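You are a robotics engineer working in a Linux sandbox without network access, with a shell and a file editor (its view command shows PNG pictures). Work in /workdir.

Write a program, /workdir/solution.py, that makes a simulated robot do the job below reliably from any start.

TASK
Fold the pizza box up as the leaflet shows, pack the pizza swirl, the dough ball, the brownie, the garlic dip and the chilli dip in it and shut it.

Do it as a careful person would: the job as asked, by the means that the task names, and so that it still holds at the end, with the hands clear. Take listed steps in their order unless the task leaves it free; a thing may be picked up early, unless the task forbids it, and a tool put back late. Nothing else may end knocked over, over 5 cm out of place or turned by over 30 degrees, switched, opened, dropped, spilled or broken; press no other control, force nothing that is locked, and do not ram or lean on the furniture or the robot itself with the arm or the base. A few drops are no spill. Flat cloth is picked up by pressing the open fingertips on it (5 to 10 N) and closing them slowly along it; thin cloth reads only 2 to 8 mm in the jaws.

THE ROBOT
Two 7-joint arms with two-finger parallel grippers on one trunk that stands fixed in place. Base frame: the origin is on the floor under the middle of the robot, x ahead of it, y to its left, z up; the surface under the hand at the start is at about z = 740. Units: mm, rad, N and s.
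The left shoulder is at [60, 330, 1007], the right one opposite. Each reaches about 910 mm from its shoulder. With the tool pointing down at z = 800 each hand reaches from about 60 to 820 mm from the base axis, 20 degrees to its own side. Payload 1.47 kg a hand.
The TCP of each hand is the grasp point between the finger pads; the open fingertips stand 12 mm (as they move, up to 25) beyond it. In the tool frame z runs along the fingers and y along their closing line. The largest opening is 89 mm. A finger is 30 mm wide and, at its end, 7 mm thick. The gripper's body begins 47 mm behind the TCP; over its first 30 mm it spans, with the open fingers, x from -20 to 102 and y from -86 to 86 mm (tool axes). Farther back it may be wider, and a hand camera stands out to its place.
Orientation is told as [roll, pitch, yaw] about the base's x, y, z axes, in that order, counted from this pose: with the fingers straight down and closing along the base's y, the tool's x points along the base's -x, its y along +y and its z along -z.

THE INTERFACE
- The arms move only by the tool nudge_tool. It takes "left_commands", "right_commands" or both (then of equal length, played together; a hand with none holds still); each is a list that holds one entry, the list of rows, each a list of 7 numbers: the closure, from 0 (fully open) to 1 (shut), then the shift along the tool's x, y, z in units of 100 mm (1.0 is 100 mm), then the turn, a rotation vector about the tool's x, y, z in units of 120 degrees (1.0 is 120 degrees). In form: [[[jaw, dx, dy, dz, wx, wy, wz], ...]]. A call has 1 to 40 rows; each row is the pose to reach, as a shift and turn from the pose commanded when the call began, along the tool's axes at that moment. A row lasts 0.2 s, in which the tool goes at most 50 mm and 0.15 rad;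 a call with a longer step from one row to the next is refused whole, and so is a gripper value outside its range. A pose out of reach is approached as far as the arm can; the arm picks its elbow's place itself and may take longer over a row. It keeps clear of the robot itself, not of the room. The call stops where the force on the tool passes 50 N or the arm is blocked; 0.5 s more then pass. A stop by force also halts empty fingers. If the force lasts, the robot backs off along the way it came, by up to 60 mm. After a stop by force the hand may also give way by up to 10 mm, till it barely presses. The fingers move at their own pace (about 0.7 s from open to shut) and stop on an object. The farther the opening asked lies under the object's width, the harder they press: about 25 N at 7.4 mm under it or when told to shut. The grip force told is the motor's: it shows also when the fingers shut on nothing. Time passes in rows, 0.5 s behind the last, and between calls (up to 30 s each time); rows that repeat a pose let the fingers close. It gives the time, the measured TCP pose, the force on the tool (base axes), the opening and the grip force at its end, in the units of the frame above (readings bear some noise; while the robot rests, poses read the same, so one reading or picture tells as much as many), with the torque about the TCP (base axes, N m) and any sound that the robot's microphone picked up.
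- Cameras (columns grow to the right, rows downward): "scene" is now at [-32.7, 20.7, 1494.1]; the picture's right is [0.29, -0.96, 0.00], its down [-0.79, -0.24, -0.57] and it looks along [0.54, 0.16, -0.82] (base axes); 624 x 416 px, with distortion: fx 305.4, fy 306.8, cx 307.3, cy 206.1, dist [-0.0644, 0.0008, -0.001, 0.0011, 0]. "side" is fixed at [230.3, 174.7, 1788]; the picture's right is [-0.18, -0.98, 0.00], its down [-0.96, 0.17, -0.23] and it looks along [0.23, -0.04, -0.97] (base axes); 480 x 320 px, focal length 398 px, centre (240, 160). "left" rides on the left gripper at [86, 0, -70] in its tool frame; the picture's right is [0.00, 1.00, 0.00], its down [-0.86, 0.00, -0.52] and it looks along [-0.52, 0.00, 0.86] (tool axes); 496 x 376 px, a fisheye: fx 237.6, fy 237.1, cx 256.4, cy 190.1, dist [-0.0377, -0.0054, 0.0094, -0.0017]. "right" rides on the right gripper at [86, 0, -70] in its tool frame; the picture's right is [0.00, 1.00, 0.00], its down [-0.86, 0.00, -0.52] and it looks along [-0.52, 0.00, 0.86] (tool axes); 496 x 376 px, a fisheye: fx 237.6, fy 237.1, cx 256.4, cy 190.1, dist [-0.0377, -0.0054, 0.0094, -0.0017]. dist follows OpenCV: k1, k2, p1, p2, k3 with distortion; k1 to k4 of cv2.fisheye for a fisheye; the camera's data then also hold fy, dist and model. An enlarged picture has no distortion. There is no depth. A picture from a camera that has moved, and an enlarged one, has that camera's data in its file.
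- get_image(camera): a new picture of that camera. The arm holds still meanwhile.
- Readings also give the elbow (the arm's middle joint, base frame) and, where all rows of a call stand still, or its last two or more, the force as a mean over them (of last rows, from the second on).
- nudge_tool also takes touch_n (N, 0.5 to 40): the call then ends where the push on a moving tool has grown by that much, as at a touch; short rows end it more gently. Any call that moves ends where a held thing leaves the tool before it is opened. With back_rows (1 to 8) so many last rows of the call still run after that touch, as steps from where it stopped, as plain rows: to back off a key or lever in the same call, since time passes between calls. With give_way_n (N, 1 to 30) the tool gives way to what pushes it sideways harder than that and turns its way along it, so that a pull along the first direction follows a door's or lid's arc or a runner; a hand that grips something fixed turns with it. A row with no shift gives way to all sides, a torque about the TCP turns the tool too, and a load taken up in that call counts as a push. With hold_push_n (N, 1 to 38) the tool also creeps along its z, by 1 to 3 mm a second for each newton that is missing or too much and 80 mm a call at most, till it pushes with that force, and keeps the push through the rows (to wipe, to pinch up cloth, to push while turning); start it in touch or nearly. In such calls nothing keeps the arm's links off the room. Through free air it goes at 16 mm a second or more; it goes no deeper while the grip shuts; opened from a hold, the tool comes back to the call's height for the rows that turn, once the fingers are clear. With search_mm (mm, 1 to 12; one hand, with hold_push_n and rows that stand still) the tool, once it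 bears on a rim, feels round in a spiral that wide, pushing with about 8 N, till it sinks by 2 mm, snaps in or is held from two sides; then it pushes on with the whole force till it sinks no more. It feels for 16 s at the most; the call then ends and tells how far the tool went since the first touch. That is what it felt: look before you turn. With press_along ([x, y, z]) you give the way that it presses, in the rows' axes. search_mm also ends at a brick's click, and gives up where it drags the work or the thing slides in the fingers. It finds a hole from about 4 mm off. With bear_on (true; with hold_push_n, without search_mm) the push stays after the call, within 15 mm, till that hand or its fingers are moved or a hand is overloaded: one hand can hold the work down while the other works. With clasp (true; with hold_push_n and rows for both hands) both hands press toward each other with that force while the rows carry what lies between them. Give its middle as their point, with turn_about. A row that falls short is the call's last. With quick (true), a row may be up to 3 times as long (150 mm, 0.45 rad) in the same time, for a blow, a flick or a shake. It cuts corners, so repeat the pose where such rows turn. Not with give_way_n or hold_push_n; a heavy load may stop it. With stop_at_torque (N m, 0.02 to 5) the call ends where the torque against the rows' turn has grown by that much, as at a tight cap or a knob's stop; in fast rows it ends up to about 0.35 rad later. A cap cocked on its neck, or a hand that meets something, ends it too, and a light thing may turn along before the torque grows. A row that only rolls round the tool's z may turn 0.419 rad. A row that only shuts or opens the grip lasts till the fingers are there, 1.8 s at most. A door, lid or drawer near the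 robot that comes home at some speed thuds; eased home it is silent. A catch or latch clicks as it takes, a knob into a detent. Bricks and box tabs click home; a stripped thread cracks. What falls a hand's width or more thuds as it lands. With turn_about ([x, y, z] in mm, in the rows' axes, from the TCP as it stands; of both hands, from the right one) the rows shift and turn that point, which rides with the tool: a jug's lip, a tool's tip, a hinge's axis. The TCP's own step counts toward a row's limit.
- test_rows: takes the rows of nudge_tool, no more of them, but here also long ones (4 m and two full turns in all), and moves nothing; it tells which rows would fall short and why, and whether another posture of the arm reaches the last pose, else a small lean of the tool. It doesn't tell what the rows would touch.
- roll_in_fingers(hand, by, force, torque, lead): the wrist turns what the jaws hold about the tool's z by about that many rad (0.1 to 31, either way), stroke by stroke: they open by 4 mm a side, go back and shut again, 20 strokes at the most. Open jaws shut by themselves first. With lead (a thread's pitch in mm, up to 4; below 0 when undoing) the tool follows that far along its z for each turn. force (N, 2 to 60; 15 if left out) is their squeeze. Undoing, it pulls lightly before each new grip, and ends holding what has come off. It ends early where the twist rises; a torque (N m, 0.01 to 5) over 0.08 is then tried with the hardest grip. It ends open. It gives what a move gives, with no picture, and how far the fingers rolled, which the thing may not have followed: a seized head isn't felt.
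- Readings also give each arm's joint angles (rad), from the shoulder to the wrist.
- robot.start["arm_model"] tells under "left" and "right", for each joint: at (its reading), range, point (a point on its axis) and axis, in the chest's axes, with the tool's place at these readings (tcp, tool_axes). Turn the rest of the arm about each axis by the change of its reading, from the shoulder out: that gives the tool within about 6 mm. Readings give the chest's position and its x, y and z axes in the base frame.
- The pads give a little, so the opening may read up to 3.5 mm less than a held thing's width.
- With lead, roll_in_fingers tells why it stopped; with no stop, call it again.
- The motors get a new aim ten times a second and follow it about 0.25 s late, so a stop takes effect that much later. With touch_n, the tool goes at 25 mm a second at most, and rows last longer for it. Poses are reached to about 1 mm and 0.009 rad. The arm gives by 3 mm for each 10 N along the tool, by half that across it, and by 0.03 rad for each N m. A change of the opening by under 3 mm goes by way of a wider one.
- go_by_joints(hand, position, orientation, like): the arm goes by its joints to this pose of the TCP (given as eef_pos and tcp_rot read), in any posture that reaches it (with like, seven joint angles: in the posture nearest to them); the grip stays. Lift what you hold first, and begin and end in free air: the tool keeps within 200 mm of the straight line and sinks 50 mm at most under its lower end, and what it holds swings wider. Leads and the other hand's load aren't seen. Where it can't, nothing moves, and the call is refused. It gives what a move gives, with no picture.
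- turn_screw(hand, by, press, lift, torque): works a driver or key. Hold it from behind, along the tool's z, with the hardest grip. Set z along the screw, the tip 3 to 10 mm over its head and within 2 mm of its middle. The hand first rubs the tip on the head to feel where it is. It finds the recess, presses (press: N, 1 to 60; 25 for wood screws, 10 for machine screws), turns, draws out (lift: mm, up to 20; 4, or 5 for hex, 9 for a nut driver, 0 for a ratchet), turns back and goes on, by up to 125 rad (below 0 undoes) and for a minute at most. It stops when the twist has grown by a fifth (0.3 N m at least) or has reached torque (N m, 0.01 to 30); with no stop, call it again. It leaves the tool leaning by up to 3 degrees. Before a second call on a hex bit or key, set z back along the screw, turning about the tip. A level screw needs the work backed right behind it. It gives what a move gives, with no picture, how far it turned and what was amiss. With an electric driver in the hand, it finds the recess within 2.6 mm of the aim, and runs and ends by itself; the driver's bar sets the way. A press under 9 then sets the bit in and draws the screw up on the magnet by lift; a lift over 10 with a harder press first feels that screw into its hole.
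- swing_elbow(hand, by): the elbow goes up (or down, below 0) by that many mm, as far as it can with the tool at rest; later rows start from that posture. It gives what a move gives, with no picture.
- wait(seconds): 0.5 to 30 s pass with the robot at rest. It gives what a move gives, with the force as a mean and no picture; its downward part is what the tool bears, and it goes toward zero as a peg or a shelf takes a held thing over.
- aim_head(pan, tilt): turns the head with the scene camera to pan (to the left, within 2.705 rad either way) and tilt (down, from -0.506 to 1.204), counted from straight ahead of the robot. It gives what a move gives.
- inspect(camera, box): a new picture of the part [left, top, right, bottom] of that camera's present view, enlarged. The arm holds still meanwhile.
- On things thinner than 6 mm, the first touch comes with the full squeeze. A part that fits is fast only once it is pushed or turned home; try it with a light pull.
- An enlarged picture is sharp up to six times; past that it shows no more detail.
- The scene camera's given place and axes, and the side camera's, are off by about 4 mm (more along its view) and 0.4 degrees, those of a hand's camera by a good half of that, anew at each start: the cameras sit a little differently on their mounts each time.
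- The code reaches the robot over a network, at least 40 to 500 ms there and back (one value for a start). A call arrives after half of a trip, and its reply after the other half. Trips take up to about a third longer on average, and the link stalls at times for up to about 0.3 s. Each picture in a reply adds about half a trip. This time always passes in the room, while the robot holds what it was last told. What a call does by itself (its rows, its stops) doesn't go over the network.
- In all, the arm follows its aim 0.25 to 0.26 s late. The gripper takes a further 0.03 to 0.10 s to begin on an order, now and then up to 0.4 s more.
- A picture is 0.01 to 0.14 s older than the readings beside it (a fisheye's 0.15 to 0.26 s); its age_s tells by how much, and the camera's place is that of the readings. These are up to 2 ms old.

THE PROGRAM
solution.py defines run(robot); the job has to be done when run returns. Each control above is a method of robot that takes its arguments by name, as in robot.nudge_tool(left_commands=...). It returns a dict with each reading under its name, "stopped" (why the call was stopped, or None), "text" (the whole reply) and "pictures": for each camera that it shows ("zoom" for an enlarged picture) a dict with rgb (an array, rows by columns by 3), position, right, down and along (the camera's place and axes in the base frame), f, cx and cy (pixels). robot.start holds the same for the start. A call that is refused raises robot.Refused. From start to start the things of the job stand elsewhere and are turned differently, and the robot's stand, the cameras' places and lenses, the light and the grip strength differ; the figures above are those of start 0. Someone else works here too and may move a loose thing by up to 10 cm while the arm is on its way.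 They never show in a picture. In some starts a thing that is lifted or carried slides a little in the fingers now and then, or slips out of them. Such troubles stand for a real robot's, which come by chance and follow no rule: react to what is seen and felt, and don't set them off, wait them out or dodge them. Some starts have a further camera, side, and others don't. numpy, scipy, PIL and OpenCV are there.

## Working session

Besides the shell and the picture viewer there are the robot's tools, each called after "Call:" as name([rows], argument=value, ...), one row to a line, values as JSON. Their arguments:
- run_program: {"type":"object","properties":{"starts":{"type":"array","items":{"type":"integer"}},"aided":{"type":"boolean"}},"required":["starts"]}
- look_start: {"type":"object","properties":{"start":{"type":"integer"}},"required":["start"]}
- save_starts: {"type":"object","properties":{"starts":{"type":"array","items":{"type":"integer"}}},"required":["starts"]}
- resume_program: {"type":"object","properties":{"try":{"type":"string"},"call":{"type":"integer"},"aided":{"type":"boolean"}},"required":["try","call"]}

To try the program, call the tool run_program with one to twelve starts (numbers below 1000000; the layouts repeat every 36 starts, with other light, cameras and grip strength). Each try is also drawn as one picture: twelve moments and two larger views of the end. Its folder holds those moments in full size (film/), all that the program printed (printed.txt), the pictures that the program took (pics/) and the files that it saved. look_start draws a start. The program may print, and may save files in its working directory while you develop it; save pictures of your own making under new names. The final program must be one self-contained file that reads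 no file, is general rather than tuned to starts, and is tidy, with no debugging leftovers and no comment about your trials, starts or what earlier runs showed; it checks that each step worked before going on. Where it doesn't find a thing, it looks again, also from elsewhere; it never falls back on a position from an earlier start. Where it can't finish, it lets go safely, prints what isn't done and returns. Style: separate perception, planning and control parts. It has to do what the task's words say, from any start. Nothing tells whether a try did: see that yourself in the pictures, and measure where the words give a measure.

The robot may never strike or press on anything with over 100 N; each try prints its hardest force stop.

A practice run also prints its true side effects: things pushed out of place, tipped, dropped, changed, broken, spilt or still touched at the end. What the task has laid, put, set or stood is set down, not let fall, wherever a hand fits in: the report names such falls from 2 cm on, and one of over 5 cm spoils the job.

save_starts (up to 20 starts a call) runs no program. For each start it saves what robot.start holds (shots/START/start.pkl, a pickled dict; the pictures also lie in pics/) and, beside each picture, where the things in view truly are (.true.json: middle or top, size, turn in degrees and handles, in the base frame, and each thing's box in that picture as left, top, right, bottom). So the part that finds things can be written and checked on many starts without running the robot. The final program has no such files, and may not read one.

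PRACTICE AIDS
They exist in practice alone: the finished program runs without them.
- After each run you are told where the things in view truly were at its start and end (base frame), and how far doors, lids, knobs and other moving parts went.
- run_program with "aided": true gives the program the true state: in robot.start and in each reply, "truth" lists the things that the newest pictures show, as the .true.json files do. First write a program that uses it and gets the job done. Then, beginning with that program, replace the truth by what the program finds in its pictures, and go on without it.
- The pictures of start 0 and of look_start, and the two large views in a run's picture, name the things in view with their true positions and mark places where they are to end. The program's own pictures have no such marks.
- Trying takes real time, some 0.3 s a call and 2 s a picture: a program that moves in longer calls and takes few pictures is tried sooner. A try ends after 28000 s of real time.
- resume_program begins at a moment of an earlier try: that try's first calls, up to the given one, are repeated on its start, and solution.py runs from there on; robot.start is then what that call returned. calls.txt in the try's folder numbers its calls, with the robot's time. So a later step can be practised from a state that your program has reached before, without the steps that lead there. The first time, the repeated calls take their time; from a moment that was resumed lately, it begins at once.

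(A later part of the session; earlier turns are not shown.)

```bash
cd /workdir && cat src/p2_plan.py
```

```text
# =============================================================================================
# Planning
# =============================================================================================

def pose(point, yaw, lean=(0, 0), opening=0.0, pad=0.0):
    """A hand's pose in the box frame, as one array that can be interpolated.

    `point` is the middle between the fingertips or, with `pad` at +-1, the end of one finger's pad.
    `lean` is a level vector: the way and the angle by which the back of the hand leans.
    """
    return np.r_[point, yaw, lean[:2], opening, pad].astype(float)


def pad_pose(point, out, yaw, lean, opening):
    """The pad of the finger on the side `out` ends at `point`, and the hand leans that way."""
    return pose(point, yaw, lean * out, opening, np.sign(out @ turn(Z, yaw) @ Y))


def changed(original, point=None, shift=(0, 0, 0), height=None, opening=None):
    new = original.copy()
    new[:3] = np.add(original[:3] if point is None else point, shift)
    new[2] = new[2] if height is None else height
    new[6] = new[6] if opening is None else opening
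    return new


def pose_to_tool(frame, p):
    rot = frame.axes @ turn(vec(-p[5], p[4], 0), 1) @ turn(Z, p[3]) @ TOOL_DOWN
    return frame.to_base(p[:3]) - rot @ vec(0, p[7] * p[6] / 2, finger_reach(p[6])), rot, p[6]


def tool_to_pose(frame, tcp, rot, opening, pad, yaw_near):
    back = -frame.axes.T @ rot[:, 2]
    lean = np.degrees(np.arccos(np.clip(back[2], -1, 1))) * unit(back[:2])
    upright = turn(vec(lean[1], -lean[0], 0), 1) @ frame.axes.T @ rot @ TOOL_DOWN
    point = frame.from_base(tcp + rot @ vec(0, pad * opening / 2, finger_reach(opening)))
    return pose(point, wrap(np.degrees(np.arctan2(upright[1, 0], upright[0, 0])), yaw_near), lean, opening, pad)


def body_of(p, part):
    """Where a point of the hand is, given in tool axes from between the fingertips."""
    return p[:3] + turn(vec(-p[5], p[4], 0), 1) @ turn(Z, p[3]) @ TOOL_DOWN @ (part - vec(0, p[7] * p[6] / 2, 0))


def line(a, b):
    return np.linspace(a, b, int(np.linalg.norm(np.subtract(a, b)) / 15) + 2)


def upright(angle):
    return Y * cos(angle) + Z * sin(angle)


# ---- Holding the card down -------------------------------------------------------------------

Hold = namedtuple("Hold", "hand spot force aside")

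BACK_HINGE = PANELS["back wall"].hinge
CLEAR_OF_LID = pose((0, -430, 190), -180, (0, -10))

FLOOR_BY_RIGHT = Hold("right", pose((-48, 0, CARD), 0, (-18, 0)), 32, pose((135, 0, 100), -90, opening=40))
FLOOR_BY_LEFT = Hold("left", pose((45, -50, CARD), -180, (18, 0)), 32, pose((-135, -50, 100), -90, opening=40))
TRAY_BY_RIGHT = Hold("right", pose((-10, -30, CARD), 0, (-15, -10)), 34, pose((135, -40, 95), -180))
TRAY_BY_LEFT = Hold("left", pose((0, 45, CARD), -180, (0, 18)), 24, pose((-60, -200, 130), -90))
LID_BY_LEFT = Hold("left", pose((0, -245, CARD), -180, (0, 30)), 35, CLEAR_OF_LID)


def lid_arc(angles):
    """The holding fingertips on the lid, when that and the back wall stand at these angles."""
    return [changed(LID_BY_LEFT.spot, BACK_HINGE + 148.5 * upright(180 - a) + 2 * upright(90 - a)) for a in angles]


# ---- Folding a panel that lies flat ----------------------------------------------------------

FOLD_OPENING = 40.0


class Crease:
    """How one hand folds a panel: the card springs back by about a third, so it is bent well past its place.

    It is kept at `over` for `seconds`, and has to stay at `least`.
    """

    def __init__(self, name, hold, yaw, over=90, seconds=0, least=0, depth=10, hinge=None, length=None, lean=20):
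        panel = PANELS[name]
        self.name, self.hold, self.hand, self.yaw = name, hold, OTHER[hold.hand], yaw
        self.over, self.seconds, self.least = over, seconds, least
        self.depth, self.lean, self.out = depth, lean, panel.out
        self.hinge = panel.hinge * (1, 1, 0) if hinge is None else vec(*hinge, 0)
        self.length = length or panel.length

    def along(self, angle):
        return self.out * cos(angle) + Z * sin(angle)

    def pad_at(self, point, lean=None):
        return pad_pose(point, self.out, self.yaw, self.lean if lean is None else lean, FOLD_OPENING)

    def beside(self, gap, height, lean=None):
        return self.pad_at(self.hinge + self.out * (self.length + gap) + height * Z, lean)

    def behind(self, angle):
        """The pad behind the panel when that stands at this angle."""
        lean = max(self.lean, min(20, angle / 7))
        contact = max(angle, 90 - lean)
        edge = self.hinge + CARD / 2 * Z + self.length * self.along(angle)
        return self.pad_at(edge - self.depth * self.along(contact) + CARD / 2 * self.along(contact - 90), lean)

    def sweep(self, start, end):
        return [self.behind(a) for a in np.linspace(start, end, int(abs(end - start) / 9) + 2)]


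FAR_SIDE = Crease("far side", FLOOR_BY_RIGHT, -90, over=154, seconds=10, least=50, depth=12)
NEAR_SIDE = Crease("near side", FLOOR_BY_LEFT, -90, over=154, seconds=10, least=50, depth=12, hinge=(-91.5, -50))
INNER_WALL = Crease("inner wall", TRAY_BY_RIGHT, -180, hinge=(0, 151), length=55.7)
BACK_WALL = Crease("back wall", TRAY_BY_LEFT, -180, over=110, depth=20, length=276, lean=45)
NEAR_WING = Crease("near wing", LID_BY_LEFT, -270, over=164, seconds=5, least=50, lean=13)
FAR_WING = Crease("far wing", LID_BY_LEFT, -270, over=164, seconds=5, least=50)
FLAP = Crease("flap", LID_BY_LEFT, -180, over=100, seconds=2, least=20)

EARS = {"near back ear": TRAY_BY_LEFT, "far back ear": TRAY_BY_LEFT,
        "far front ear": TRAY_BY_RIGHT, "near front ear": TRAY_BY_RIGHT}


def ear_path(name):
    """Shut fingers sweep an ear of a standing side wall far in: the way down to it, in, and out again."""
    side, end = 1 if "far" in name else -1, 1 if "front" in name else -1

    def behind(angle, gap=0.0, height=14):
        along, normal = vec(-side * sin(angle), end * cos(angle), 0), vec(side * cos(angle), end * sin(angle), 0)
        point = vec(92 * side, 93.3 * end, height) + 35 * along + normal * (gap + 1.5 + np.abs(normal) @ (15, 11, 0))
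        lean = 8 if name == "near front ear" else 10 * side * np.clip(angle / 90, 0, 1)
        return pose(point, -180 if end > 0 else 0, (lean, 8 * end))

    return ([behind(-50, 9, 85), behind(-50, 9)],
            [behind(a) for a in list(range(-45, 0, 15)) + list(range(0, 156, 5))],
            [behind(a) for a in range(155, 69, -10)] + [behind(70, 25), behind(70, 25, 85)])


# ---- The double front wall -------------------------------------------------------------------

def on_inner_wall(front, top, inner, distance):
    """A point of the inner wall's outer face, at these angles of the three creases."""
    total = front + top + inner
    return (PANELS["front wall"].hinge + 53 * upright(front) + 6.8 * upright(front + top)
            + distance * upright(total) + CARD / 2 * upright(total - 90))


def front_pose(point, opening, lean):
    return pad_pose(point, Y, -180, lean, opening)


def front_raise_path():
    """One pad goes under the lifted inner wall and creases the front wall upright: the way under, up and off."""
    under = [front_pose((0, 214, 7), 40, 20), front_pose((0, 196, 7), 40, 20)]
    up = [front_pose(on_inner_wall(a, 12, 22, 28), 40, 35 - a / 7) for a in range(10, 91, 10)]
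    away = [front_pose(on_inner_wall(a, 12, 22, 28), 40, 22) for a in range(90, 39, -10)]
    return under, up, away + [front_pose((0, 195, 78), 46, 25), front_pose((25, 220, 75), 46, 28)]


def front_roll_path():
    """The outer pad stays at the front wall while the inner fingertip rolls the inner wall over the ears."""
    def stage(front, top, inner, distance, lean, opening=None):
        tip = on_inner_wall(front, top, inner, distance) + 48 * X
        opening = opening or (97.5 - tip[1]) / cos(lean)
        return front_pose(tip + opening * upright(-lean), opening, lean)

    return ([front_pose((48, 220, 75), 46, 28), front_pose((48, 212, 46), 46, 30)]
            + [stage(a, 13, 10, 26, lean, 46) for a, lean in ((50, 48), (60, 55), (75, 55), (85, 55))],
            [stage(90, *s) for s in ((28, 17, 26, 55, 44), (40, 19, 26, 46, 42), (50, 20, 27, 38), (62, 21, 29, 30),
                                     (73, 22, 33, 22), (83, 25, 38, 14), (88, 32, 42, 8), (88, 47, 44, 3), (88, 66, 45, 0))])


FRONT_SQUEEZING = [front_pose((48, 98.5, 13), 33, 0), front_pose((48, 98.5, 15), 22, 0), front_pose((48, 98.5, 22), 6.5, 0)]
ROUND_FRONT_WALL = pose((48, 93.3, 22), -180, (15, 0), 6.5)
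ON_FRONT_WALL = pose((-52, 90, 57), -90, (-10, -18))


# ---- Packing ---------------------------------------------------------------------------------

SLOTS = {"brownie": (0, 32), "pizza swirl": (33, -35), "dough ball": (-33, -35),
         "garlic dip": (-52, 32), "chilli dip": (52, 32)}
CARRY_HEIGHT = 76.0
TRAY_WALLS = np.concatenate([line((-92, 92 * s, 0), (92, 92 * s, 0)) for s in (-1, 1)]
                            + [line((92 * s, -92, 0), (92 * s, 92, 0)) for s in (-1, 1)])

Grasp = namedtuple("Grasp", "yaw tilt width")


def gripping(point, yaw, tilt, opening):
    """A pose that is tilted about the line along which the fingers close."""
    return pose(point, yaw, tilt * turn(Z, yaw) @ X, opening)


def choose_grasp(name, sighting, shoulder, obstacles, wall):
    """A grasp from above, in base axes, within reach and clear of the wall and of these (point, radius) obstacles."""
    food, away = FOODS[name], sighting.point - shoulder
    natural = np.degrees(np.arctan2(away[1], away[0])) - 180
    turns = [(natural + a, food.length) for a in range(-130, 131, 10)]
    if name == "brownie":
        turns = [(wrap(sighting.yaw + a, natural), food.length if a % 180 else food.width) for a in range(0, 360, 90)]

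    def cost(grasp):
        p = gripping(sighting.point * (1, 1, 0), grasp.yaw, grasp.tilt, grasp.width + 20)
        fingers = [body_of(p, vec(x, s * (grasp.width / 2 + 16), 0)) for s in (-1, 1) for x in (-12, 12)]
        gap = min([np.linalg.norm((f - point)[:2]) - radius for f in fingers for point, radius in obstacles] + [15])
        to_wall = min(wall - body_of(p, part)[1] - radius for part, radius in HAND_PARTS)
        span = np.linalg.norm((body_of(p, WRIST) - shoulder)[:2])
        to_side = 70 - SLOTS[name][0] * np.sign(-grasp.tilt) - abs(grasp.tilt)
        lacking = sum(max(0, -room) for room in (to_wall - 8, REACH - 20 - span, span - NEAREST, to_side,
                                                 150 - abs(grasp.yaw - natural)))
        return 30 * lacking - 10 * gap + 0.2 * abs(grasp.yaw - natural) + 2 * abs(grasp.tilt)

    return min((Grasp(yaw, tilt, width) for yaw, width in turns for tilt in range(-36, 37, 4)), key=cost)


def fits_in_box(name, x, y, contents):
    """Whether a food that lies there is on the box's floor and leaves room for the lid's wings and flap."""
    radius = FOODS[name].length / 2
    return (max(abs(x), y, -y - 12) + radius < 82
            and all(np.hypot(x - u, y - v) > radius + FOODS[n].width / 2 - 9 for n, (u, v) in contents.items()))


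def choose_slot(name, contents):
    """The place nearest to the food's own slot at which it and the fingers keep clear of what is in the box."""
    radius = FOODS[name].length / 2
    x, y = np.mgrid[-52:53, -50:46]
    cost = 0.1 * np.hypot(x - SLOTS[name][0], y - SLOTS[name][1]) + 9 * np.maximum(abs(x) + radius - 76, 0)
    for other, (u, v) in contents.items():
        from_body = np.hypot(x - u, y - v) - radius
        from_fingers = np.hypot(np.maximum(abs(x - u) - 15, 0), np.maximum(abs(abs(y - v) - radius - 6) - 6, 0))
        cost += np.maximum(FOODS[other].width / 2 + 3 - np.minimum(from_body, from_fingers), 0)
    return vec(x.flat[np.argmin(cost)], y.flat[np.argmin(cost)])


# ---- Shutting --------------------------------------------------------------------------------

LID_HINGE = BACK_HINGE + 53 * Z
SHUT_HEIGHT = 56.0


def shut_fingers_on(point, normal, lean):
    """The right hand's shut fingers, leaning back, against a panel's face at `point`."""
    back, side = upright(90 + lean), upright(lean)
    stand_off = max(abs(half * side @ normal) - k * back @ normal for k, half in ((0, 6.5), (8.5, 13)))
    return pad_pose(point + normal * (CARD / 2 + stand_off), -Y, -180, lean, 0)


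def under_lid(angle):
    return shut_fingers_on(BACK_HINGE + 222 * upright(180 - angle), upright(270 - angle), min(60, 15 + 2 * angle))


def on_lid(slope, distance, opening, lean):
    """The right hand's upper finger on the lid; as it opens, the lower finger gets behind the back wall."""
    point, normal = LID_HINGE + distance * upright(slope), upright(slope + 90)
    if opening == 0:
        return shut_fingers_on(point, normal, lean)
    point = point + normal * (CARD / 2 + 7 * max(0, sin(slope - lean))) - opening * upright(lean)
    return pad_pose(point, -Y, -180, lean, opening)


def on_flap(slope, angle, distance, lean):
    """The left hand's lower pad on the flap."""
    point = LID_HINGE + 183.3 * upright(slope) + distance * upright(slope - angle)
    return front_pose(point + CARD / 2 * upright(slope - angle + 90), 30, lean)


def on_lid_end(height, opening, lean):
    """The left hand's upper fingertip on the lid, near the flap."""
    return front_pose(vec(0, 66, height) + opening * upright(-lean), opening, lean)


BEFORE_FRONT_WALL = pose((0, 120, 38), -180, (0, 60))
LID_LOWERING = [on_lid(*s) for s in ((78, 162, 0, 60), (65, 150, 0, 55), (55, 140, 0, 48), (47, 128, 20, 42),
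                                     (40, 105, 60, 34), (33, 82, 85, 28), (25, 71, 83, 37))]
OFF_LID = [pad_pose((0, -125, 45), -Y, -180, 37, 85), pad_pose((0, -220, 160), -Y, -180, 20, 85)]
FLAP_TUCKING = [on_flap(*s) for s in ((25, 70, 23, 50), (23, 90, 23, 50), (21, 110, 23, 55), (18, 124, 23, 60),
                                      (14, 125, 21, 60), (11, 123, 20, 60))]
LID_PRESSING = [on_lid_end(*s) for s in ((90, 27, 60), (83, 24, 60), (79, 28, 38), (76, 36, 20), (72, 52, 12))]


# ---- Where the box has to lie ----------------------------------------------------------------

Needs = namedtuple("Needs", "clear borne off_edge wrists hold")

TRAY = ["floor", "back wall", "lid", "flap", "far wing", "near wing"]
DRAG_SPOTS = {"left": pose((0, 122, CARD), -180, (0, 15)), "right": pose((0, -123, CARD), -180, (0, -8))}
PULL_GRIP = pose((0, 93.3, 22), -180, opening=5)


def needs_of(panels, hold, poses, clear=(), borne=(), off_edge=()):
    """What a step asks of the box's place.

    These `panels` and the `clear` points keep off other things, the `borne` points lie over the table,
    the `off_edge` points lie well on or well off it, and the hands reach these `poses` and can press for the `hold`.
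    """
    rim = np.concatenate([PANELS[name].rim + 4 * PANELS[name].normal for name in panels])
    rim = np.r_[rim[flat_depth(Frame(), rim) < 0][::6], line((-100, 105, 0), (100, 105, 0))]
    wrists = {hand: np.array([body_of(p, WRIST) for p in poses.get(hand, []) + [hold.spot] * (hand == hold.hand)])
              for hand in HANDS}
    borne = np.vstack([(-60, 90, 0), (-60, -90, 0), hold.spot[:3] - 20 * X, *borne])
    return Needs(np.vstack([rim, *clear]), borne, np.reshape(off_edge, (-1, 3)), wrists, hold)


def crease_needs(crease, panels, room, breadth=45):
    """For folding a panel: the hand wants `room` beyond its edge, over this `breadth` to either side."""
    edge, across = crease.hinge + crease.length * crease.out, np.cross(Z, crease.out)
    beyond = edge + room * crease.out
    return needs_of(panels, crease.hold, {crease.hand: [crease.beside(9, 5), crease.behind(crease.over)]},
                    [line(beyond - breadth * across, beyond + breadth * across)],
                    off_edge=line(edge - 15 * across, edge + 15 * across))


def ear_needs(name):
    hold, (down, inward, _) = EARS[name], ear_path(name)
    around = [down[1][:3] + 40 * turn(Z, a) @ X for a in range(0, 360, 45)] + [body_of(down[1], 70 * X)]
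    return needs_of(PANELS, hold, {OTHER[hold.hand]: down + inward[::6]}, around)


def front_needs():
    catch, roll = front_roll_path()
    return needs_of(PANELS, TRAY_BY_RIGHT, {"left": [INNER_WALL.beside(9, 5)] + catch + roll[::2], "right": [ON_FRONT_WALL]},
                    [line((-25, 235, 0), (25, 235, 0))], [ON_FRONT_WALL[:3] - 15 * X])


def packing_needs():
    over_near_slot = pose((-52, 32, 0), -180, (-15, 0))
    return needs_of(TRAY, TRAY_BY_LEFT, {"left": FLAP_TUCKING + [BEFORE_FRONT_WALL, over_near_slot],
                                         "right": LID_LOWERING + [under_lid(20), under_lid(90)]},
                    [line((-40, 150, 0), (40, 150, 0))], [(-100, 96, 0), (-100, -96, 0)])


def leeway(room, arms, needs, origins, yaw, misses):
    """For boxes at these origins, the least room in mm that any of the needs has to spare.

    Each of the `misses`, poses that a hand has failed to reach, asks for more to spare in reach.
    """
    def at(points):
        return origins[:, None] + points @ turn(Z, yaw).T

    from_edge = room.inland(at(needs.off_edge))
    spare = [room.clearance(at(needs.clear)), room.inland(at(needs.borne)), np.maximum(from_edge - 22, -10 - from_edge)]
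    lever = np.linalg.norm((at(needs.hold.spot[:3]) - arms[needs.hold.hand].shoulder)[..., :2], axis=-1)
    spare.append(0.3 * (FIRM_REACH - lever))
    for hand, wrists in needs.wrists.items():
        wrists = at(wrists)
        own, other = (np.linalg.norm((wrists - arms[h].shoulder)[..., :2], axis=-1) for h in (hand, OTHER[hand]))
        reach = np.min([REACH - own, own - NEAREST, other - 185, wrists[..., 0] - 155], 0)
        spare += [(reach - 50 * misses) / (1 + misses), room.wall - 72 - wrists[..., 1]]
    return np.concatenate(spare, axis=1).min(1, initial=3 * (16 - abs(yaw)))


def choose_place(room, arms, needs, now, misses):
    """The place that serves the longest run of steps with these needs, with the most to spare."""
    origins = table_grid(np.arange(300, 660, 5.0), np.arange(-20, 340, 5.0), 0).reshape(-1, 3)
    yaws = np.arange(-12, 13, 4)
    score = -0.1 * yaws[:, None] ** 2 - 0.03 * np.linalg.norm(origins - now.origin, axis=1)
    score += 0.3 * np.minimum(room.inland(origins) - 160, 0)
    serves = np.ones(score.shape, bool)
    for need in needs:
        spare = np.array([leeway(room, arms, need, origins, yaw, misses) for yaw in yaws])
        serves &= spare > min(1, spare.max() - 4)
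        if not serves.any():
            break
        score += serves * (200 + np.minimum(spare, 15))
    i, j = np.unravel_index(np.argmax(score), score.shape)
    return Frame(*origins[j, :2], yaws[i])


CLOTH_SLACK = 75.0


def cloth_pulls(room, frame):
    """For each cloth on the lid, in base axes: where to pinch it beside the card, and where to draw that to and back to."""
    spots = np.mgrid[-190:191:4, -420:-340:3, 0:1].reshape(3, -1).T
    swept = spots[:, None] + line((-45, 0, 0), (45, 0, 0))
    cost = 1000 * (flat_depth(Frame(), swept + 20 * Y).max(1) > 0) - 50 * (room.clearance(frame.to_base(swept)) < 0).mean(1)
    pulls = []
    for overlap in sorted(room.on_blank, key=len, reverse=True):
        spot = spots[np.argmin(cost + np.linalg.norm(spots - overlap.mean(0), axis=1))]
        way = (overlap[:, 1].max() - spot[1] + CLOTH_SLACK) * Y
        pull = [pose(frame.to_base(spot - share * way) * (1, 1, 0), frame.yaw - 270, opening=80) for share in (0, 1, 0.35)]
        if len(overlap) > 5 and overlap[:, 1].max() < -260 and all(np.linalg.norm(pull[0] - p[0]) > 100 for p in pulls):
            pulls.append(pull)
    return pulls


def slide_path(grip, frame, goal, overshoot=0.0):
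    """The poses of a hand that stays on its spot of the box while the box goes to the goal, and `overshoot` mm on."""
    path, gap = [], frame.gap(goal)
    for share in np.linspace(0, 1 + overshoot / gap, int(gap / 20) + 2)[1:]:
        swing = share * wrap(goal.yaw - frame.yaw)
        stage = Frame(frame.x + share * (goal.x - frame.x), frame.y + share * (goal.y - frame.y), frame.yaw + swing)
        path.append(pose(frame.from_base(stage.to_base(grip[:3])), grip[3] + swing, turn(Z, swing)[:2, :2] @ grip[4:6], grip[6]))
    return path
```

```bash
cd /workdir && cat src/p0_model.py; cat dev/wrap.py; cat dev/log.py; cat dev/elb.py
```

```text
"""Fold a flat pizza box, pack five things in it and shut it, with two arms.

The file has five parts: models (card, arms), perception, planning, control and the job.

Box frame: origin on the table under the middle of the box's floor, Y toward the front wall,
X toward the far side wall, Z up. Lengths are in mm, angles in degrees, forces in N.
"""
import re
from collections import namedtuple
from contextlib import suppress
from functools import partial

import cv2
import numpy as np
from scipy.ndimage import maximum_filter1d
from scipy.optimize import least_squares
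from scipy.spatial.transform import Rotation

# =============================================================================================
# Models
# =============================================================================================

HANDS = ("left", "right")
OTHER = {"left": "right", "right": "left"}
TABLE_Z = 740.0
CARD = 3.0
X, Y, Z = np.eye(3)


class Trouble(Exception):
    """A step did not work."""


class OutOfReach(Trouble):
    """A hand fell short of its pose."""


def vec(*values):
    return np.array(values, float)


def sin(angle):
    return np.sin(np.radians(angle))


def cos(angle):
    return np.cos(np.radians(angle))


def unit(v):
    return v / np.maximum(np.linalg.norm(v, axis=-1, keepdims=True), 1e-9)


def turn(axis, angle):
    return Rotation.from_rotvec(np.asarray(axis) * np.radians(angle)).as_matrix()


def wrap(angle, middle=0.0):
    return (angle - middle + 180) % 360 - 180 + middle


class Frame:
    """A place and a heading on the table."""

    def __init__(self, x=0.0, y=0.0, yaw=0.0):
        self.x, self.y, self.yaw = x, y, yaw
        self.origin = vec(x, y, TABLE_Z)
        self.axes = turn(Z, yaw)

    def to_base(self, points):
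        return np.asarray(points, float) @ self.axes.T + self.origin

    def from_base(self, points):
        return (np.asarray(points, float) - self.origin) @ self.axes

    def gap(self, other):
        """How far the two frames' boxes lie apart, the turn counted at the lid."""
        return np.hypot(self.x - other.x, self.y - other.y) + 4 * abs(wrap(self.yaw - other.yaw))


class Panel:
    """One flat piece of the blank, with the crease that joins it to its parent."""

    def __init__(self, parent, hinge, out, outline):
        self.parent, self.hinge, self.out = parent, vec(*hinge, CARD / 2), out
        self.outline = np.array(outline, float)
        self.length = np.max((self.outline - self.hinge[:2]) @ out[:2])
        sense = np.sign(cv2.contourArea(self.outline.astype(np.float32), True))
        rim, normal = [], []
        for a, b in zip(self.outline, np.roll(self.outline, -1, 0)):
            count = max(1, round(np.linalg.norm(b - a) / 4))
            along = unit(b - a)
            rim += [a + (b - a) * (i + 0.5) / count for i in range(count)]
            normal += [sense * vec(along[1], -along[0])] * count
        self.rim = np.c_[rim, np.zeros(len(rim))]
        self.normal = np.c_[normal, np.zeros(len(rim))]
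        low, high = self.outline.min(0), self.outline.max(0)
        grid = np.mgrid[low[0] + 2:high[0]:7, low[1] + 2:high[1]:7].reshape(2, -1).T
        inner = [p for p in grid if cv2.pointPolygonTest(self.outline.astype(np.float32), tuple(p), True) > 1.5]
        self.face = np.c_[np.r_[inner, (self.rim - 1.5 * self.normal)[:, :2]], np.full(len(inner) + len(rim), CARD / 2)]


def die_cut():
    """The blank's panels, parents first."""
    def strip(half, y0, y1):
        return [(-half, y0), (half, y0), (half, y1), (-half, y1)]

    tabbed = [(87.2, 206.7), (67, 206.7), (65, 209.8), (36, 209.8), (34, 206.7)]
    panels = {
        "floor": Panel(None, (0, 0), Y, strip(91.5, -96.5, 96.5)),
        "front wall": Panel("floor", (0, 96.5), Y, strip(92.5, 96.5, 149.5)),
        "wall top": Panel("front wall", (0, 149.5), Y, strip(88.7, 149.5, 156.3)),
        "inner wall": Panel("wall top", (0, 156.3), Y, [(-87.2, 156.3), (87.2, 156.3)] + tabbed + [(-x, y) for x, y in tabbed[::-1]]),
        "back wall": Panel("floor", (0, -96.5), -Y, strip(91.4, -149.7, -96.5)),
        "lid": Panel("back wall", (0, -149.7), -Y, strip(88.2, -333, -149.7)),
        "flap": Panel("lid", (0, -333), -Y, [(-82, -333), (82, -333), (70.5, -377.5), (-70.5, -377.5)]),
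    }
    side = [(91.5, -93.5), (144.4, -93.5), (144.4, 93.5), (91.5, 93.5)]
    ear = [(94.8, 93.3), (142.4, 93.3), (142.4, 133), (132.6, 153), (94.8, 153)]
    wing = [(87, -156), (97, -158.4), (105, -164.5), (114, -174), (123, -188.5), (131.8, -205), (131.8, -309),
            (87, -326)]
    for name, s in (("far", 1), ("near", -1)):
        panels[f"{name} side"] = Panel("floor", (91.5 * s, 0), s * X, np.multiply(side, (s, 1)))
        panels[f"{name} wing"] = Panel("lid", (87 * s, -260), s * X, np.multiply(wing, (s, 1)))
        for end, e in (("front", 1), ("back", -1)):
            panels[f"{name} {end} ear"] = Panel(f"{name} side", (118 * s, 93.3 * e), e * Y, np.multiply(ear, (s, e)))
    return panels


PANELS = die_cut()


def folded(angles):
    """For each panel, the rotation and shift that carry it from the flat blank to its place."""
    places = {}
    for name, panel in PANELS.items():
        rot, shift = places.get(panel.parent, (np.eye(3), np.zeros(3)))
        own = turn(np.cross(panel.out, Z), angles.get(name, 0.0))
        places[name] = rot @ own, rot @ (panel.hinge - own @ panel.hinge) + shift
    return places


def placed(places, name, points):
    rot, shift = places[name]
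    return points @ rot.T + shift


def carried_by(name):
    """A panel and all that hang on it."""
    return [name] + [n for child, p in PANELS.items() if p.parent == name for n in carried_by(child)]


Food = namedtuple("Food", "length width height")
FOODS = {
    "pizza swirl": Food(53, 53, 23),
    "dough ball": Food(46, 46, 29),
    "brownie": Food(48, 42, 21),
    "garlic dip": Food(47, 47, 24),
    "chilli dip": Food(47, 47, 24),
}
BOARD = 10.0

TOOL_DOWN = np.diag([-1.0, 1.0, -1.0])
FULL_OPENING = 89.0
WRIST = vec(0, 0, -271)
HAND_PARTS = [(WRIST, 55), (vec(86, 0, -90), 30), (vec(-70, 0, -120), 24), (vec(0, 48, -85), 38), (vec(0, -48, -85), 38),
              (vec(0, 55, -45), 20), (vec(0, -55, -45), 20)]
NEAREST, FIRM_REACH, REACH = 230.0, 665.0, 715.0
MOST_YIELD = 32.0


def finger_reach(opening):
    """How far the fingertips stand beyond the TCP: the fingers swing on parallel links."""
    return np.sqrt(55 ** 2 - (opening / 2 - 9.035) ** 2) - 30.04


class ArmModel:
    """Kinematics and springiness of one arm."""

    JOINT_GIVE = vec(0.8, 1.2, 1.3, 0.8, 1.5, 2.0, 1.0) * 1e-6

    def __init__(self, start, hand):
        model, chest = start["arm_model"][hand], vec(*start["chest position"])
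        self.zero, self.axes = vec(*model["at"]), unit(np.array(model["axis"], float))
        self.points = np.array(model["point"]) + chest
        self.tcp = vec(*model["tcp"]) + chest
        self.shoulder = self.points[0]

    def chain(self, joints):
        """The joints' axes and points, and the TCP, at these joint angles."""
        rot, shift, axes, points = np.eye(3), np.zeros(3), [], []
        for axis, point, change in zip(self.axes, self.points, np.array(joints) - self.zero):
            axes.append(rot @ axis)
            points.append(rot @ point + shift)
            step = Rotation.from_rotvec(axes[-1] * change).as_matrix()
            rot, shift = step @ rot, step @ (shift - points[-1]) + points[-1]
        return np.array(axes), np.array(points), rot @ self.tcp + shift

    def with_elbow_shifted(self, joints, shift):
        """Joint angles that leave the tool where it is and move the elbow by `shift` along y."""
        joints = np.array(joints)
        for _ in range(10):
            axes, points, tcp = self.chain(joints)
            idle = np.linalg.svd(np.r_[np.cross(axes, tcp - points).T / 300, axes.T])[2][-1]
            sideways = idle[:3] @ np.cross(axes[:3], points[3] - points[:3])[:, 1]
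            joints += idle * np.clip(shift / 10 / sideways, -0.08, 0.08)
        return joints

    def give(self, joints):
        """How far the tool yields to a force, in mm per N, as a matrix in base axes."""
        axes, points, tcp = self.chain(joints)
        jacobian = np.cross(axes, tcp + 22 * unit(tcp - points[6]) - points).T
        return jacobian @ np.diag(self.JOINT_GIVE) @ jacobian.T + 0.2 * np.eye(3)


def tool_pose(reading, hand):
    rot = Rotation.from_euler("xyz", reading[f"{hand}_tcp_rot"]).as_matrix() @ TOOL_DOWN
    return vec(*reading[f"{hand}_eef_pos"]), rot


def robot_capsules(arms, reading):
    """Both arms and grippers as (end, end, radius, owner), for telling what they hide."""
    capsules = []
    for hand, arm in arms.items():
        _, p, _ = arm.chain(reading[f"{hand}_joint angles"])
        tcp, rot = tool_pose(reading, hand)
        half = reading[f"{hand}_width"] / 2
        capsules += [(p[0] - 270 * Z, p[0], 75, None), (p[0], p[3], 85, None), (p[3], p[4], 95, None),
                     (p[4], p[6], 65, hand)]
        parts = [((0, -35, -72), (0, 35, -72), 38, None), ((0, -25, -120), (0, 25, -120), 42, hand),
                 ((86, 0, -70), (30, 0, -110), 24, hand), ((-70, 0, -100), (-30, 0, -120), 24, hand)]
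        for s in (-1, 1):
            parts += [((0, s * (half + 4), 16), (0, s * (half + 8), -20), 19, None),
                      ((0, s * (half + 14), -20), (0, s * (half / 2 + 36), -50), 22, None)]
        capsules += [(tcp + rot @ a, tcp + rot @ b, r, owner) for a, b, r, owner in parts]
    return capsules


# ================= development wrapper =================
import pickle, base64, zlib, traceback, time as _time
np.set_printoptions(precision=1, suppress=True, linewidth=220)
SHORT={'left side':'Fs','right side':'Ns','left front ear':'Ffe','right front ear':'Nfe','left back ear':'Fbe','right back ear':'Nbe','front wall':'f1','wall top':'f2','inner wall':'f3','back wall':'k1','lid':'k2','lid flap':'k3','left lid wing':'Fw','right lid wing':'Nw'}
_print=print; _out=open('out.txt','w')
def print(*a):
    import re
    _out.write(re.sub(r'np\.\w+\(([^()]*)\)',r'\1',' '.join(map(str,a)))+'\n'); _out.flush()
    if str(a[0]).startswith(('FAILED','END')): _print(*a)
    if str(a[0]).startswith('Trying'): _print(a[0][16:110])
class Spy:
    def __init__(s, robot, n=0):
        s._r=robot; s.n=n; s.start=robot.start; s.Refused=robot.Refused; s.T={}; s.job=None; s.log=open('calls_log.txt','w'); s.t=robot.start['t']; s.note(robot.start)
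    def note(s,r):
        s.t=r.get('t',s.t)
        for t in r.get('truth') or []: s.T[t['name'].replace('pizza box ','')]=t
    def angles(s):
        return ' '.join('%s=%.0f'%(v,s.T[k]['now']) for k,v in SHORT.items() if k in s.T and abs(s.T[k]['now'])>.7)
    def __getattr__(s,name):
        f=getattr(s._r,name)
        def call(**k):
            try: r=f(**k)
            except s.Refused as e:
                print('REFUSED',name,e); raise
            s.n+=1; s.note(r)
            if name in('nudge_tool','wait','go_by_joints','swing_elbow'):
                who=traceback.extract_stack()[:-1]; who='>'.join(f.name for f in who if f.name not in('run','send','<lambda>','<module>','<genexpr>','_run_module_as_main','_run_code','run_path','_run_module_code','move'))[-60:]
                o='%d t=%.0f %s'%(s.n,s.t,who)
                if s.job:
                    H=s.job.hands; old=H.reading; H.reading=r
                    for h in HANDS:
                        if h+'_commands' in k or h in H.pressing:
                            m=H.measured(h); o+=' | %s%s n%d %s y%.0f l%s w%.1f F%s'%(h[0].upper(),'' if h+'_commands' in k else '(still)',len(k.get(h+'_commands',[[]])[0]),m[:3],m[3],m[4:6].round(),m[6],H.force(h))+' e%d,%d,%d'%tuple(r[h+'_elbow'])
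                    H.reading=old
                notes=[l for l in r['text'].split('\n') if any(w in l for w in('out of reach','heard','leant','stopped','short'))]
                o+=' '+s.angles() if r.get('truth') else ''
                s.log.write(o+''.join('\n      ! '+l[:260] for l in notes)+'\n'); s.log.flush()
                for l in notes:
                    if 'out of reach' in l or 'leant' in l or 'thud' in l: print('   !!',s.n,who[-30:],l[:200])
            return r
        return call
_locate=Eyes.locate; LOOKS=[]
def locate(self,*a,**k):
    old=self.frame; v=_locate(self,*a,**k); s=self.robot; f=self.frame; b=s.T.get('pizza box')
    o='  look#%d t=%.0f %s moved %s'%(s.n,s.t,vec(f.x,f.y,f.yaw) if v else 'FAILED',vec(f.x-old.x,f.y-old.y,f.yaw-old.yaw))
    if b: o+=' err %s tilt %s %s'%(vec(f.x-b['centre'][0],f.y-b['centre'][1],wrap(f.yaw-b['yaw']-180)),b['tilt'],s.angles())
    print(o); s.log.write(o+'\n')
    import hashlib,copy
    LOOKS.append(dict(n=s.n,reading={k:x for k,x in self.reading.items() if k!='pictures'},frame=(f.x,f.y,f.yaw),angles=dict(self.angles),firm=list(self.firm),mounts=copy.deepcopy(self.mounts),truth=copy.deepcopy(s.T),
        views=[(x.camera,hashlib.md5(np.ascontiguousarray(x.data['rgb']).tobytes()).hexdigest()) for x in v or []]))
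    pickle.dump(LOOKS,open('looks.pkl','wb'))
    return v
Eyes.locate=locate
_calibrate=Eyes.calibrate; SURVEYS=[]
def calibrate(self,views):
    ok=_calibrate(self,views); s=self.robot
    SURVEYS.append(dict(views=[dict(v.__dict__,rgb=None,warmth=None) for v in views],frame=(self.frame.x,self.frame.y,self.frame.yaw),room=self.room and self.room.__dict__,tints=self.tints))
    pickle.dump(SURVEYS,open('survey.pkl','wb'))
    print('   survey',ok,vec(*SURVEYS[-1]['frame']),self.room and (self.room.wall,self.room.edge,[len(x) for x in self.room.on_blank]),{k:[round(x) for x in v['centre']] for k,v in s.T.items() if 'cloth' in k or 'towel' in k})
    return ok
Eyes.calibrate=calibrate
def snapshot(job,spy,i):
    e,h=job.eyes,job.hands
    plain=lambda o,skip:{k:v for k,v in o.__dict__.items() if k not in skip}
    d=dict(step=i,n=spy.n,arms={k:a.__dict__ for k,a in job.arms.items()},eyes=plain(e,('robot','arms','frame','room','scene','reading')),frame=(e.frame.x,e.frame.y,e.frame.yaw),room=e.room and e.room.__dict__,
           hands=plain(h,('robot','arms','eyes','reading')),holding=next((k for k,v in globals().items() if v is job.holding and isinstance(v,Hold)),None),sightings={k:tuple(v) for k,v in job.sightings.items()},job=plain(job,('robot','arms','eyes','hands','sightings','holding')),reading={k:v for k,v in h.reading.items() if k not in('pictures',)})
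    open('state_%d.bin'%i,'wb').write(zlib.compress(pickle.dumps(d)))
def run(robot):
    st=STATE and min((pickle.loads(zlib.decompress(base64.b64decode(x))) for x in STATE),key=lambda d:abs(d['reading']['t']-robot.start['t']))
    if st and isinstance(st['hands']['pressing'],set): st['hands']['pressing']={h:33*Z for h in st['hands']['pressing']}
    spy=Spy(robot,st['n'] if st else 0); first=0
    if st:
        class A(ArmModel):
            def __init__(s,start,hand): s.__dict__.update(st['arms'][hand])
        globals()['ArmModel']=A; spy.start=st['reading']
    job=Job(spy); spy.job=job
    if st:
        first=st['step']; job.eyes.__dict__.update(st['eyes']); job.eyes.frame=Frame(*st['frame']); job.hands.__dict__.update(st['hands']); job.__dict__.update(st['job']); job.holding=globals().get(st['holding']); job.sightings={k:Sighting(*v) for k,v in st['sightings'].items()}
        job.eyes.room=Room.__new__(Room); job.eyes.room.__dict__=st['room']; job.eyes.view('scene')
    t0=_time.time()
    try:
        steps=job.steps()
        for i,step in enumerate(steps):
            if i<first: continue
            if i>first or not st: snapshot(job,spy,i)
            if first<STOP<=i: break
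            print('== %d %s (call %d, t=%.0f, real %.0f)'%(i,step.words,spy.n,spy.t,_time.time()-t0)); spy.log.write('== %d %s\n'%(i,step.words))
            job.perform(step,steps[i+1:])
        print('END t=%.0f'%spy.t,spy.angles())
    except Exception as e:
        print('FAILED call',spy.n,repr(e)[:300],'@',' > '.join('%s:%d'%(f.name,f.lineno) for f in traceback.extract_tb(e.__traceback__)[1:]),spy.angles())
        for c in('scene','left','right'): job.eyes.view(c)
        with suppress(Trouble): job.back_out()
"""log.py RUN FROM TO : compact call log"""
import sys,re,glob
d=glob.glob(f'/workdir/runs/{sys.argv[1]}')[0]; a,b=int(sys.argv[2]),int(sys.argv[3]); keys=sys.argv[4:]; n=0
for l in open(d+'/calls_log.txt'):
    m=re.match(r'\s*(?:look#)?(\d+) t=',l)
    if m: n=int(m.group(1))
    if a<=n<=b:
        l=re.sub(r'\b([A-Za-z]\w{1,2})=(-?\d+) ?',lambda m:m.group(0) if m.group(1) in keys else '',l.rstrip()); l=re.sub(r'\[ +','[',re.sub(r'(?<=\S) +',' ',l)); l=re.sub(r'^(\d+) t=\d+ \S*?(\w+>\w+) ',r'\1 \2 ',l)
        print(l.replace('. ',' ').replace('.]',']')[:250])
import sys,re,pickle,zlib,numpy as np
src=''.join(open('/workdir/src/'+f).read() for f in('p0_model.py','p1_see.py','p2_plan.py'));exec(src)
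def rows(run):
    st=pickle.loads(zlib.decompress(open(f'/workdir/runs/{run}/state_1.bin','rb').read())); f=Frame(*st['frame']); step=''
    for l in open(f'/workdir/runs/{run}/calls_log.txt'):
        m=re.match(r'  look#\d+ t=\d+ \[(.*?)\]',l)
        if m: f=Frame(*map(float,m.group(1).split()))
        if l.startswith('=='): step=l.split()[1]
        m=re.match(r'(\d+) t=\d+ (\S*) \| L n(\d+) \[(.*?)\] y(\S+) l\[(.*?)\] w(\S+) F.*? e(\S+)',l)
        if m:
            p=pose(list(map(float,m.group(4).split())),float(m.group(5)),list(map(float,m.group(6).split())),float(m.group(7)))
            w=f.to_base(body_of(p,WRIST)); e=vec(*map(float,m.group(8).split(','))); s=vec(60,330,1007)
            a=unit(w-s); side=unit(np.cross(Z,a)); up=np.cross(a,side)
            yield int(m.group(1)),step,m.group(2)[-22:],p,w,e,np.degrees(np.arctan2((e-s)@side,(e-s)@up)),st['room']['wall']
if __name__=='__main__':
    for r in rows(sys.argv[1]):
        if int(sys.argv[2])<=r[0]<=int(sys.argv[3]): print(r[0],r[1],r[2],'yaw',r[3][3],'lean',r[3][4:6],'wrist',r[4].round(),'elbow',r[5],'swivel %.0f'%r[6],'gap %.0f'%(r[7]-r[5][1]))
```

```bash
cd /workdir && for s in 0 4; do echo == $s; cat runs/072_start$s/out.txt | cut -c1-220 | tail -40; done
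```

```text
== 0
  look#137 t=235 [441.7 108.4  -4.5] moved [ 0.1 -0.1  0. ] err [ 0.7 -0.6 -0.5] tilt 0 Fs=86 Ns=86 Ffe=-34 Nfe=-30 Fbe=89 Nbe=91
   angle far back ear (84, 130)
== 7 fold in the far front ear (call 137, t=235, real 490)
  look#144 t=243 [441.3 108.8  -4.5] moved [-0.4  0.4  0. ] err [ 0.3 -0.2 -0.5] tilt 0 Fs=86 Ns=86 Ffe=-34 Nfe=-30 Fbe=89 Nbe=91
   resistance 2.4
  look#157 t=273 [441.4 108.9  -4.5] moved [0.1 0.1 0. ] err [ 0.4 -0.1 -0.5] tilt 0 Fs=87 Ns=86 Ffe=91 Nfe=-30 Fbe=89 Nbe=91
   angle far front ear (88, 130)
== 8 fold in the near front ear (call 157, t=273, real 561)
   !! 159 rm>fold_ear>travel>mind_elbows left hand out of reach, approached as far as the arm can: row 1
   resistance 0.7
  look#167 t=298 [441.3 109.1  -4.4] moved [-0.1  0.2  0. ] err [ 0.3  0.1 -0.4] tilt 0 Fs=87 Ns=87 Ffe=91 Nfe=88 Fbe=89 Nbe=91
   angle near front ear (60, 130)
== 9 fold up the front wall (call 167, t=298, real 610)
  look#174 t=306 [441.5 109.1  -4.5] moved [ 0.2 -0.  -0. ] err [ 0.5  0.1 -0.5] tilt 0 Fs=87 Ns=87 Ffe=91 Nfe=88 Fbe=89 Nbe=91
  look#188 t=334 [441.2 108.3  -4.6] moved [-0.3 -0.8 -0.1] err [ 0.2 -0.7  0.4] tilt 0 Fs=87 Ns=87 Ffe=91 Nfe=88 Fbe=89 Nbe=91 f1=42 f2=7 f3=18
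   angle front wall (40, 54)
== 10 lock the front wall over the ears (call 188, t=334, real 682)
   !! 198 form>perform>lock_front>travel right hand out of reach, approached as far as the arm can: row 8 (row 8: the arm would meet the other arm; short by 4.0 mm and 0.052 rad)
Trying again to lock the front wall over the ears: right hand out of reach, approached as far as the arm can: row 8 (row 8: the arm would meet the other arm; short by 4.0 mm and 0.052 rad)
   !! 199 m>perform>back_out>mind_elbows left hand out of reach, approached as far as the arm can: row 1
  look#204 t=365 [440.9 108.5  -4.7] moved [-0.4  0.2 -0.1] err [ 0.9 -1.5  0.3] tilt 0 Fs=90 Ns=90 Ffe=90 Nfe=90 Fbe=89 Nbe=91 f1=90 f2=74 f3=105
  look#209 t=370 [440.5 109.1  -4.7] moved [-0.3  0.6  0.1] err [ 0.5 -0.9  0.3] tilt 0 Fs=90 Ns=90 Ffe=90 Nfe=90 Fbe=89 Nbe=91 f1=90 f2=74 f3=105
   !! 224 form>perform>lock_front>travel right hand out of reach, approached as far as the arm can: row 9 (row 9: the arm would meet the other arm; short by 6.0 mm and 0.07 rad)
Trying again to lock the front wall over the ears: right hand out of reach, approached as far as the arm can: row 9 (row 9: the arm would meet the other arm; short by 6.0 mm and 0.07 rad)
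   !! 225 m>perform>back_out>mind_elbows left hand out of reach, approached as far as the arm can: row 1
  look#230 t=408 [442.7 108.1  -4.8] moved [ 2.1 -1.1 -0.1] err [ 0.7 -0.9  0.2] tilt 0 Fs=90 Ns=90 Ffe=90 Nfe=90 Fbe=89 Nbe=91 f1=90 f2=78 f3=101
  look#235 t=414 [442.6 108.5  -4.8] moved [-0.1  0.4  0. ] err [ 0.6 -0.5  0.2] tilt 0 Fs=90 Ns=90 Ffe=90 Nfe=90 Fbe=89 Nbe=91 f1=90 f2=78 f3=101
   !! 250 form>perform>lock_front>travel right hand out of reach, approached as far as the arm can: row 9 (row 9: the arm would meet the other arm; short by 7.0 mm and 0.087 rad)
Trying again to lock the front wall over the ears: right hand out of reach, approached as far as the arm can: row 9 (row 9: the arm would meet the other arm; short by 7.0 mm and 0.087 rad)
   !! 251 m>perform>back_out>mind_elbows left hand out of reach, approached as far as the arm can: row 1
  look#256 t=451 [443.6 107.8  -4.7] moved [ 1.  -0.7  0.1] err [ 0.6 -1.2  0.3] tilt 0 Fs=90 Ns=90 Ffe=90 Nfe=90 Fbe=89 Nbe=91 f1=90 f2=80 f3=100
  look#261 t=456 [443.2 108.4  -4.7] moved [-0.4  0.6  0.1] err [ 0.2 -0.6  0.3] tilt 0 Fs=90 Ns=90 Ffe=90 Nfe=90 Fbe=89 Nbe=91 f1=90 f2=80 f3=100
   !! 276 form>perform>lock_front>travel right hand out of reach, approached as far as the arm can: row 9 (row 9: the arm would meet the other arm; short by 9.0 mm and 0.122 rad)
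Trying again to lock the front wall over the ears: right hand out of reach, approached as far as the arm can: row 9 (row 9: the arm would meet the other arm; short by 9.0 mm and 0.122 rad)
   !! 277 m>perform>back_out>mind_elbows left hand out of reach, approached as far as the arm can: row 1
  look#282 t=495 [444.6 107.9  -4.8] moved [ 1.4 -0.5 -0.2] err [ 0.6 -1.1  0.2] tilt 0 Fs=90 Ns=90 Ffe=90 Nfe=90 Fbe=89 Nbe=91 f1=90 f2=79 f3=100
  look#287 t=500 [444.6 108.3  -4.8] moved [-0.1  0.5  0. ] err [ 0.6 -0.7  0.2] tilt 0 Fs=90 Ns=90 Ffe=90 Nfe=90 Fbe=89 Nbe=91 f1=90 f2=79 f3=100
   !! 301 form>perform>lock_front>travel right hand out of reach, approached as far as the arm can: row 9 (row 9: the arm would meet the other arm; short by 6.0 mm and 0.087 rad)
FAILED call 301 OutOfReach('right hand out of reach, approached as far as the arm can: row 9 (row 9: the arm would meet the other arm; short by 6.0 mm and 0.087 rad)') @ perform:1946 > perform:1450 > lock_front:1664 > tr
   !! 305 back_out>mind_elbows left hand out of reach, approached as far as the arm can: row 1
== 4
== 6 fold in the far back ear (call 162, t=247, real 501)
   resistance 1.1
  look#170 t=270 [420.9 103.6 -10.9] moved [-0.4 -0.2  0. ] err [-0.1 -0.4  0.1] tilt 0 Fs=82 Ns=84 Ffe=-36 Nfe=-30 Fbe=90 Nbe=88
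   angle far back ear (80, 130)
== 7 fold in the far front ear (call 170, t=270, real 547)
  look#178 t=279 [420.8 104.  -10.9] moved [-0.1  0.4 -0. ] err [-0.2 -0.   0.1] tilt 0 Fs=82 Ns=84 Ffe=-36 Nfe=-30 Fbe=90 Nbe=88
   resistance 2.4
  look#192 t=311 [420.7 103.7 -10.8] moved [-0.1 -0.3  0.1] err [-0.3 -0.3  0.2] tilt 0 Fs=86 Ns=84 Ffe=90 Nfe=-30 Fbe=90 Nbe=88
   angle far front ear (86, 130)
== 8 fold in the near front ear (call 192, t=311, real 621)
   resistance 0.6
  look#202 t=337 [420.5 103.9 -10.8] moved [-0.2  0.2 -0. ] err [-0.5 -0.1  0.2] tilt 0 Fs=86 Ns=86 Ffe=90 Nfe=89 Fbe=90 Nbe=88
   angle near front ear (60, 130)
== 9 fold up the front wall (call 202, t=337, real 668)
  look#209 t=346 [420.8 104.  -10.9] moved [ 0.2  0.1 -0. ] err [-0.2 -0.   0.1] tilt 0 Fs=86 Ns=86 Ffe=90 Nfe=89 Fbe=90 Nbe=88
   !! 221 perform>perform>raise_front the left forearm leant on something, up to 25 N
Trying again to fold up the front wall: stopped in row 5 (left hand): the arm was blocked (forearm on something outside); the commanded pose is now the measured one
   !! 222 m>perform>back_out>mind_elbows left hand out of reach, approached as far as the arm can: row 1
   !! 222 m>perform>back_out>mind_elbows the left forearm leant on something, up to 13 N
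  look#228 t=375 [421.3 104.4 -10.9] moved [ 0.5  0.4 -0. ] err [ 0.3 -0.6  0.1] tilt 0 Fs=86 Ns=86 Ffe=90 Nfe=89 Fbe=90 Nbe=88 f2=5 f3=19
  look#235 t=383 [421.1 104.4 -11. ] moved [-0.2 -0.  -0.1] err [ 0.1 -0.6  0. ] tilt 0 Fs=86 Ns=86 Ffe=90 Nfe=89 Fbe=90 Nbe=88 f2=5 f3=19
  look#242 t=390 [421.2 104.8 -11. ] moved [ 0.1  0.5 -0. ] err [-0.8 -0.2  0. ] tilt 0 Fs=86 Ns=86 Ffe=90 Nfe=89 Fbe=90 Nbe=88 f2=5 f3=19
  look#248 t=405 [421.6 105.  -11. ] moved [ 0.4  0.2 -0. ] err [-0.4  0.   0. ] tilt 0 Fs=86 Ns=86 Ffe=90 Nfe=89 Fbe=90 Nbe=88 f1=43 f2=6 f3=20
   angle front wall (42, 130)
== 10 lock the front wall over the ears (call 248, t=405, real 791)
   !! 256 form>perform>lock_front>travel right hand out of reach, approached as far as the arm can: row 9 (row 9: the arm would meet the other arm; short by 6.0 mm and 0.087 rad)
Trying again to lock the front wall over the ears: right hand out of reach, approached as far as the arm can: row 9 (row 9: the arm would meet the other arm; short by 6.0 mm and 0.087 rad)
   !! 257 m>perform>back_out>mind_elbows left hand out of reach, approached as far as the arm can: row 1
  look#263 t=432 FAILED moved [0. 0. 0.] err [-15.4 -10.    4. ] tilt 19 Fs=88 Ns=88 Ffe=90 Nfe=90 Fbe=90 Nbe=88 f1=89 f2=53 f3=106
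  look#268 t=436 FAILED moved [0. 0. 0.] err [-24.4 -17.   10. ] tilt 30 Fs=88 Ns=88 Ffe=90 Nfe=90 Fbe=90 Nbe=88 f1=89 f2=52 f3=106
Trying again to lock the front wall over the ears: the box is not where it can be seen
  look#272 t=436 FAILED moved [0. 0. 0.] err [-24.4 -16.   10. ] tilt 30 Fs=88 Ns=88 Ffe=90 Nfe=90 Fbe=90 Nbe=88 f1=89 f2=52 f3=106
  look#277 t=442 FAILED moved [0. 0. 0.] err [-24.4 -16.    9. ] tilt 30 Fs=88 Ns=88 Ffe=90 Nfe=90 Fbe=90 Nbe=88 f1=89 f2=52 f3=106
Trying again to lock the front wall over the ears: the box is not where it can be seen
  look#281 t=442 FAILED moved [0. 0. 0.] err [-24.4 -16.    9. ] tilt 30 Fs=88 Ns=88 Ffe=90 Nfe=90 Fbe=90 Nbe=88 f1=89 f2=52 f3=106
  look#286 t=449 FAILED moved [0. 0. 0.] err [-24.4 -18.   10. ] tilt 30 Fs=88 Ns=88 Ffe=90 Nfe=90 Fbe=90 Nbe=88 f1=89 f2=52 f3=106
Trying again to lock the front wall over the ears: the box is not where it can be seen
  look#290 t=449 FAILED moved [0. 0. 0.] err [-24.4 -18.   10. ] tilt 30 Fs=88 Ns=88 Ffe=90 Nfe=90 Fbe=90 Nbe=88 f1=89 f2=52 f3=106
  look#295 t=456 FAILED moved [0. 0. 0.] err [-24.4 -18.    9. ] tilt 30 Fs=88 Ns=88 Ffe=90 Nfe=90 Fbe=90 Nbe=88 f1=89 f2=52 f3=106
FAILED call 295 Trouble('the box is not where it can be seen') @ perform:1946 > perform:1446 > look:1501 Fs=88 Ns=88 Ffe=90 Nfe=90 Fbe=90 Nbe=88 f1=89 f2=52 f3=106
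```

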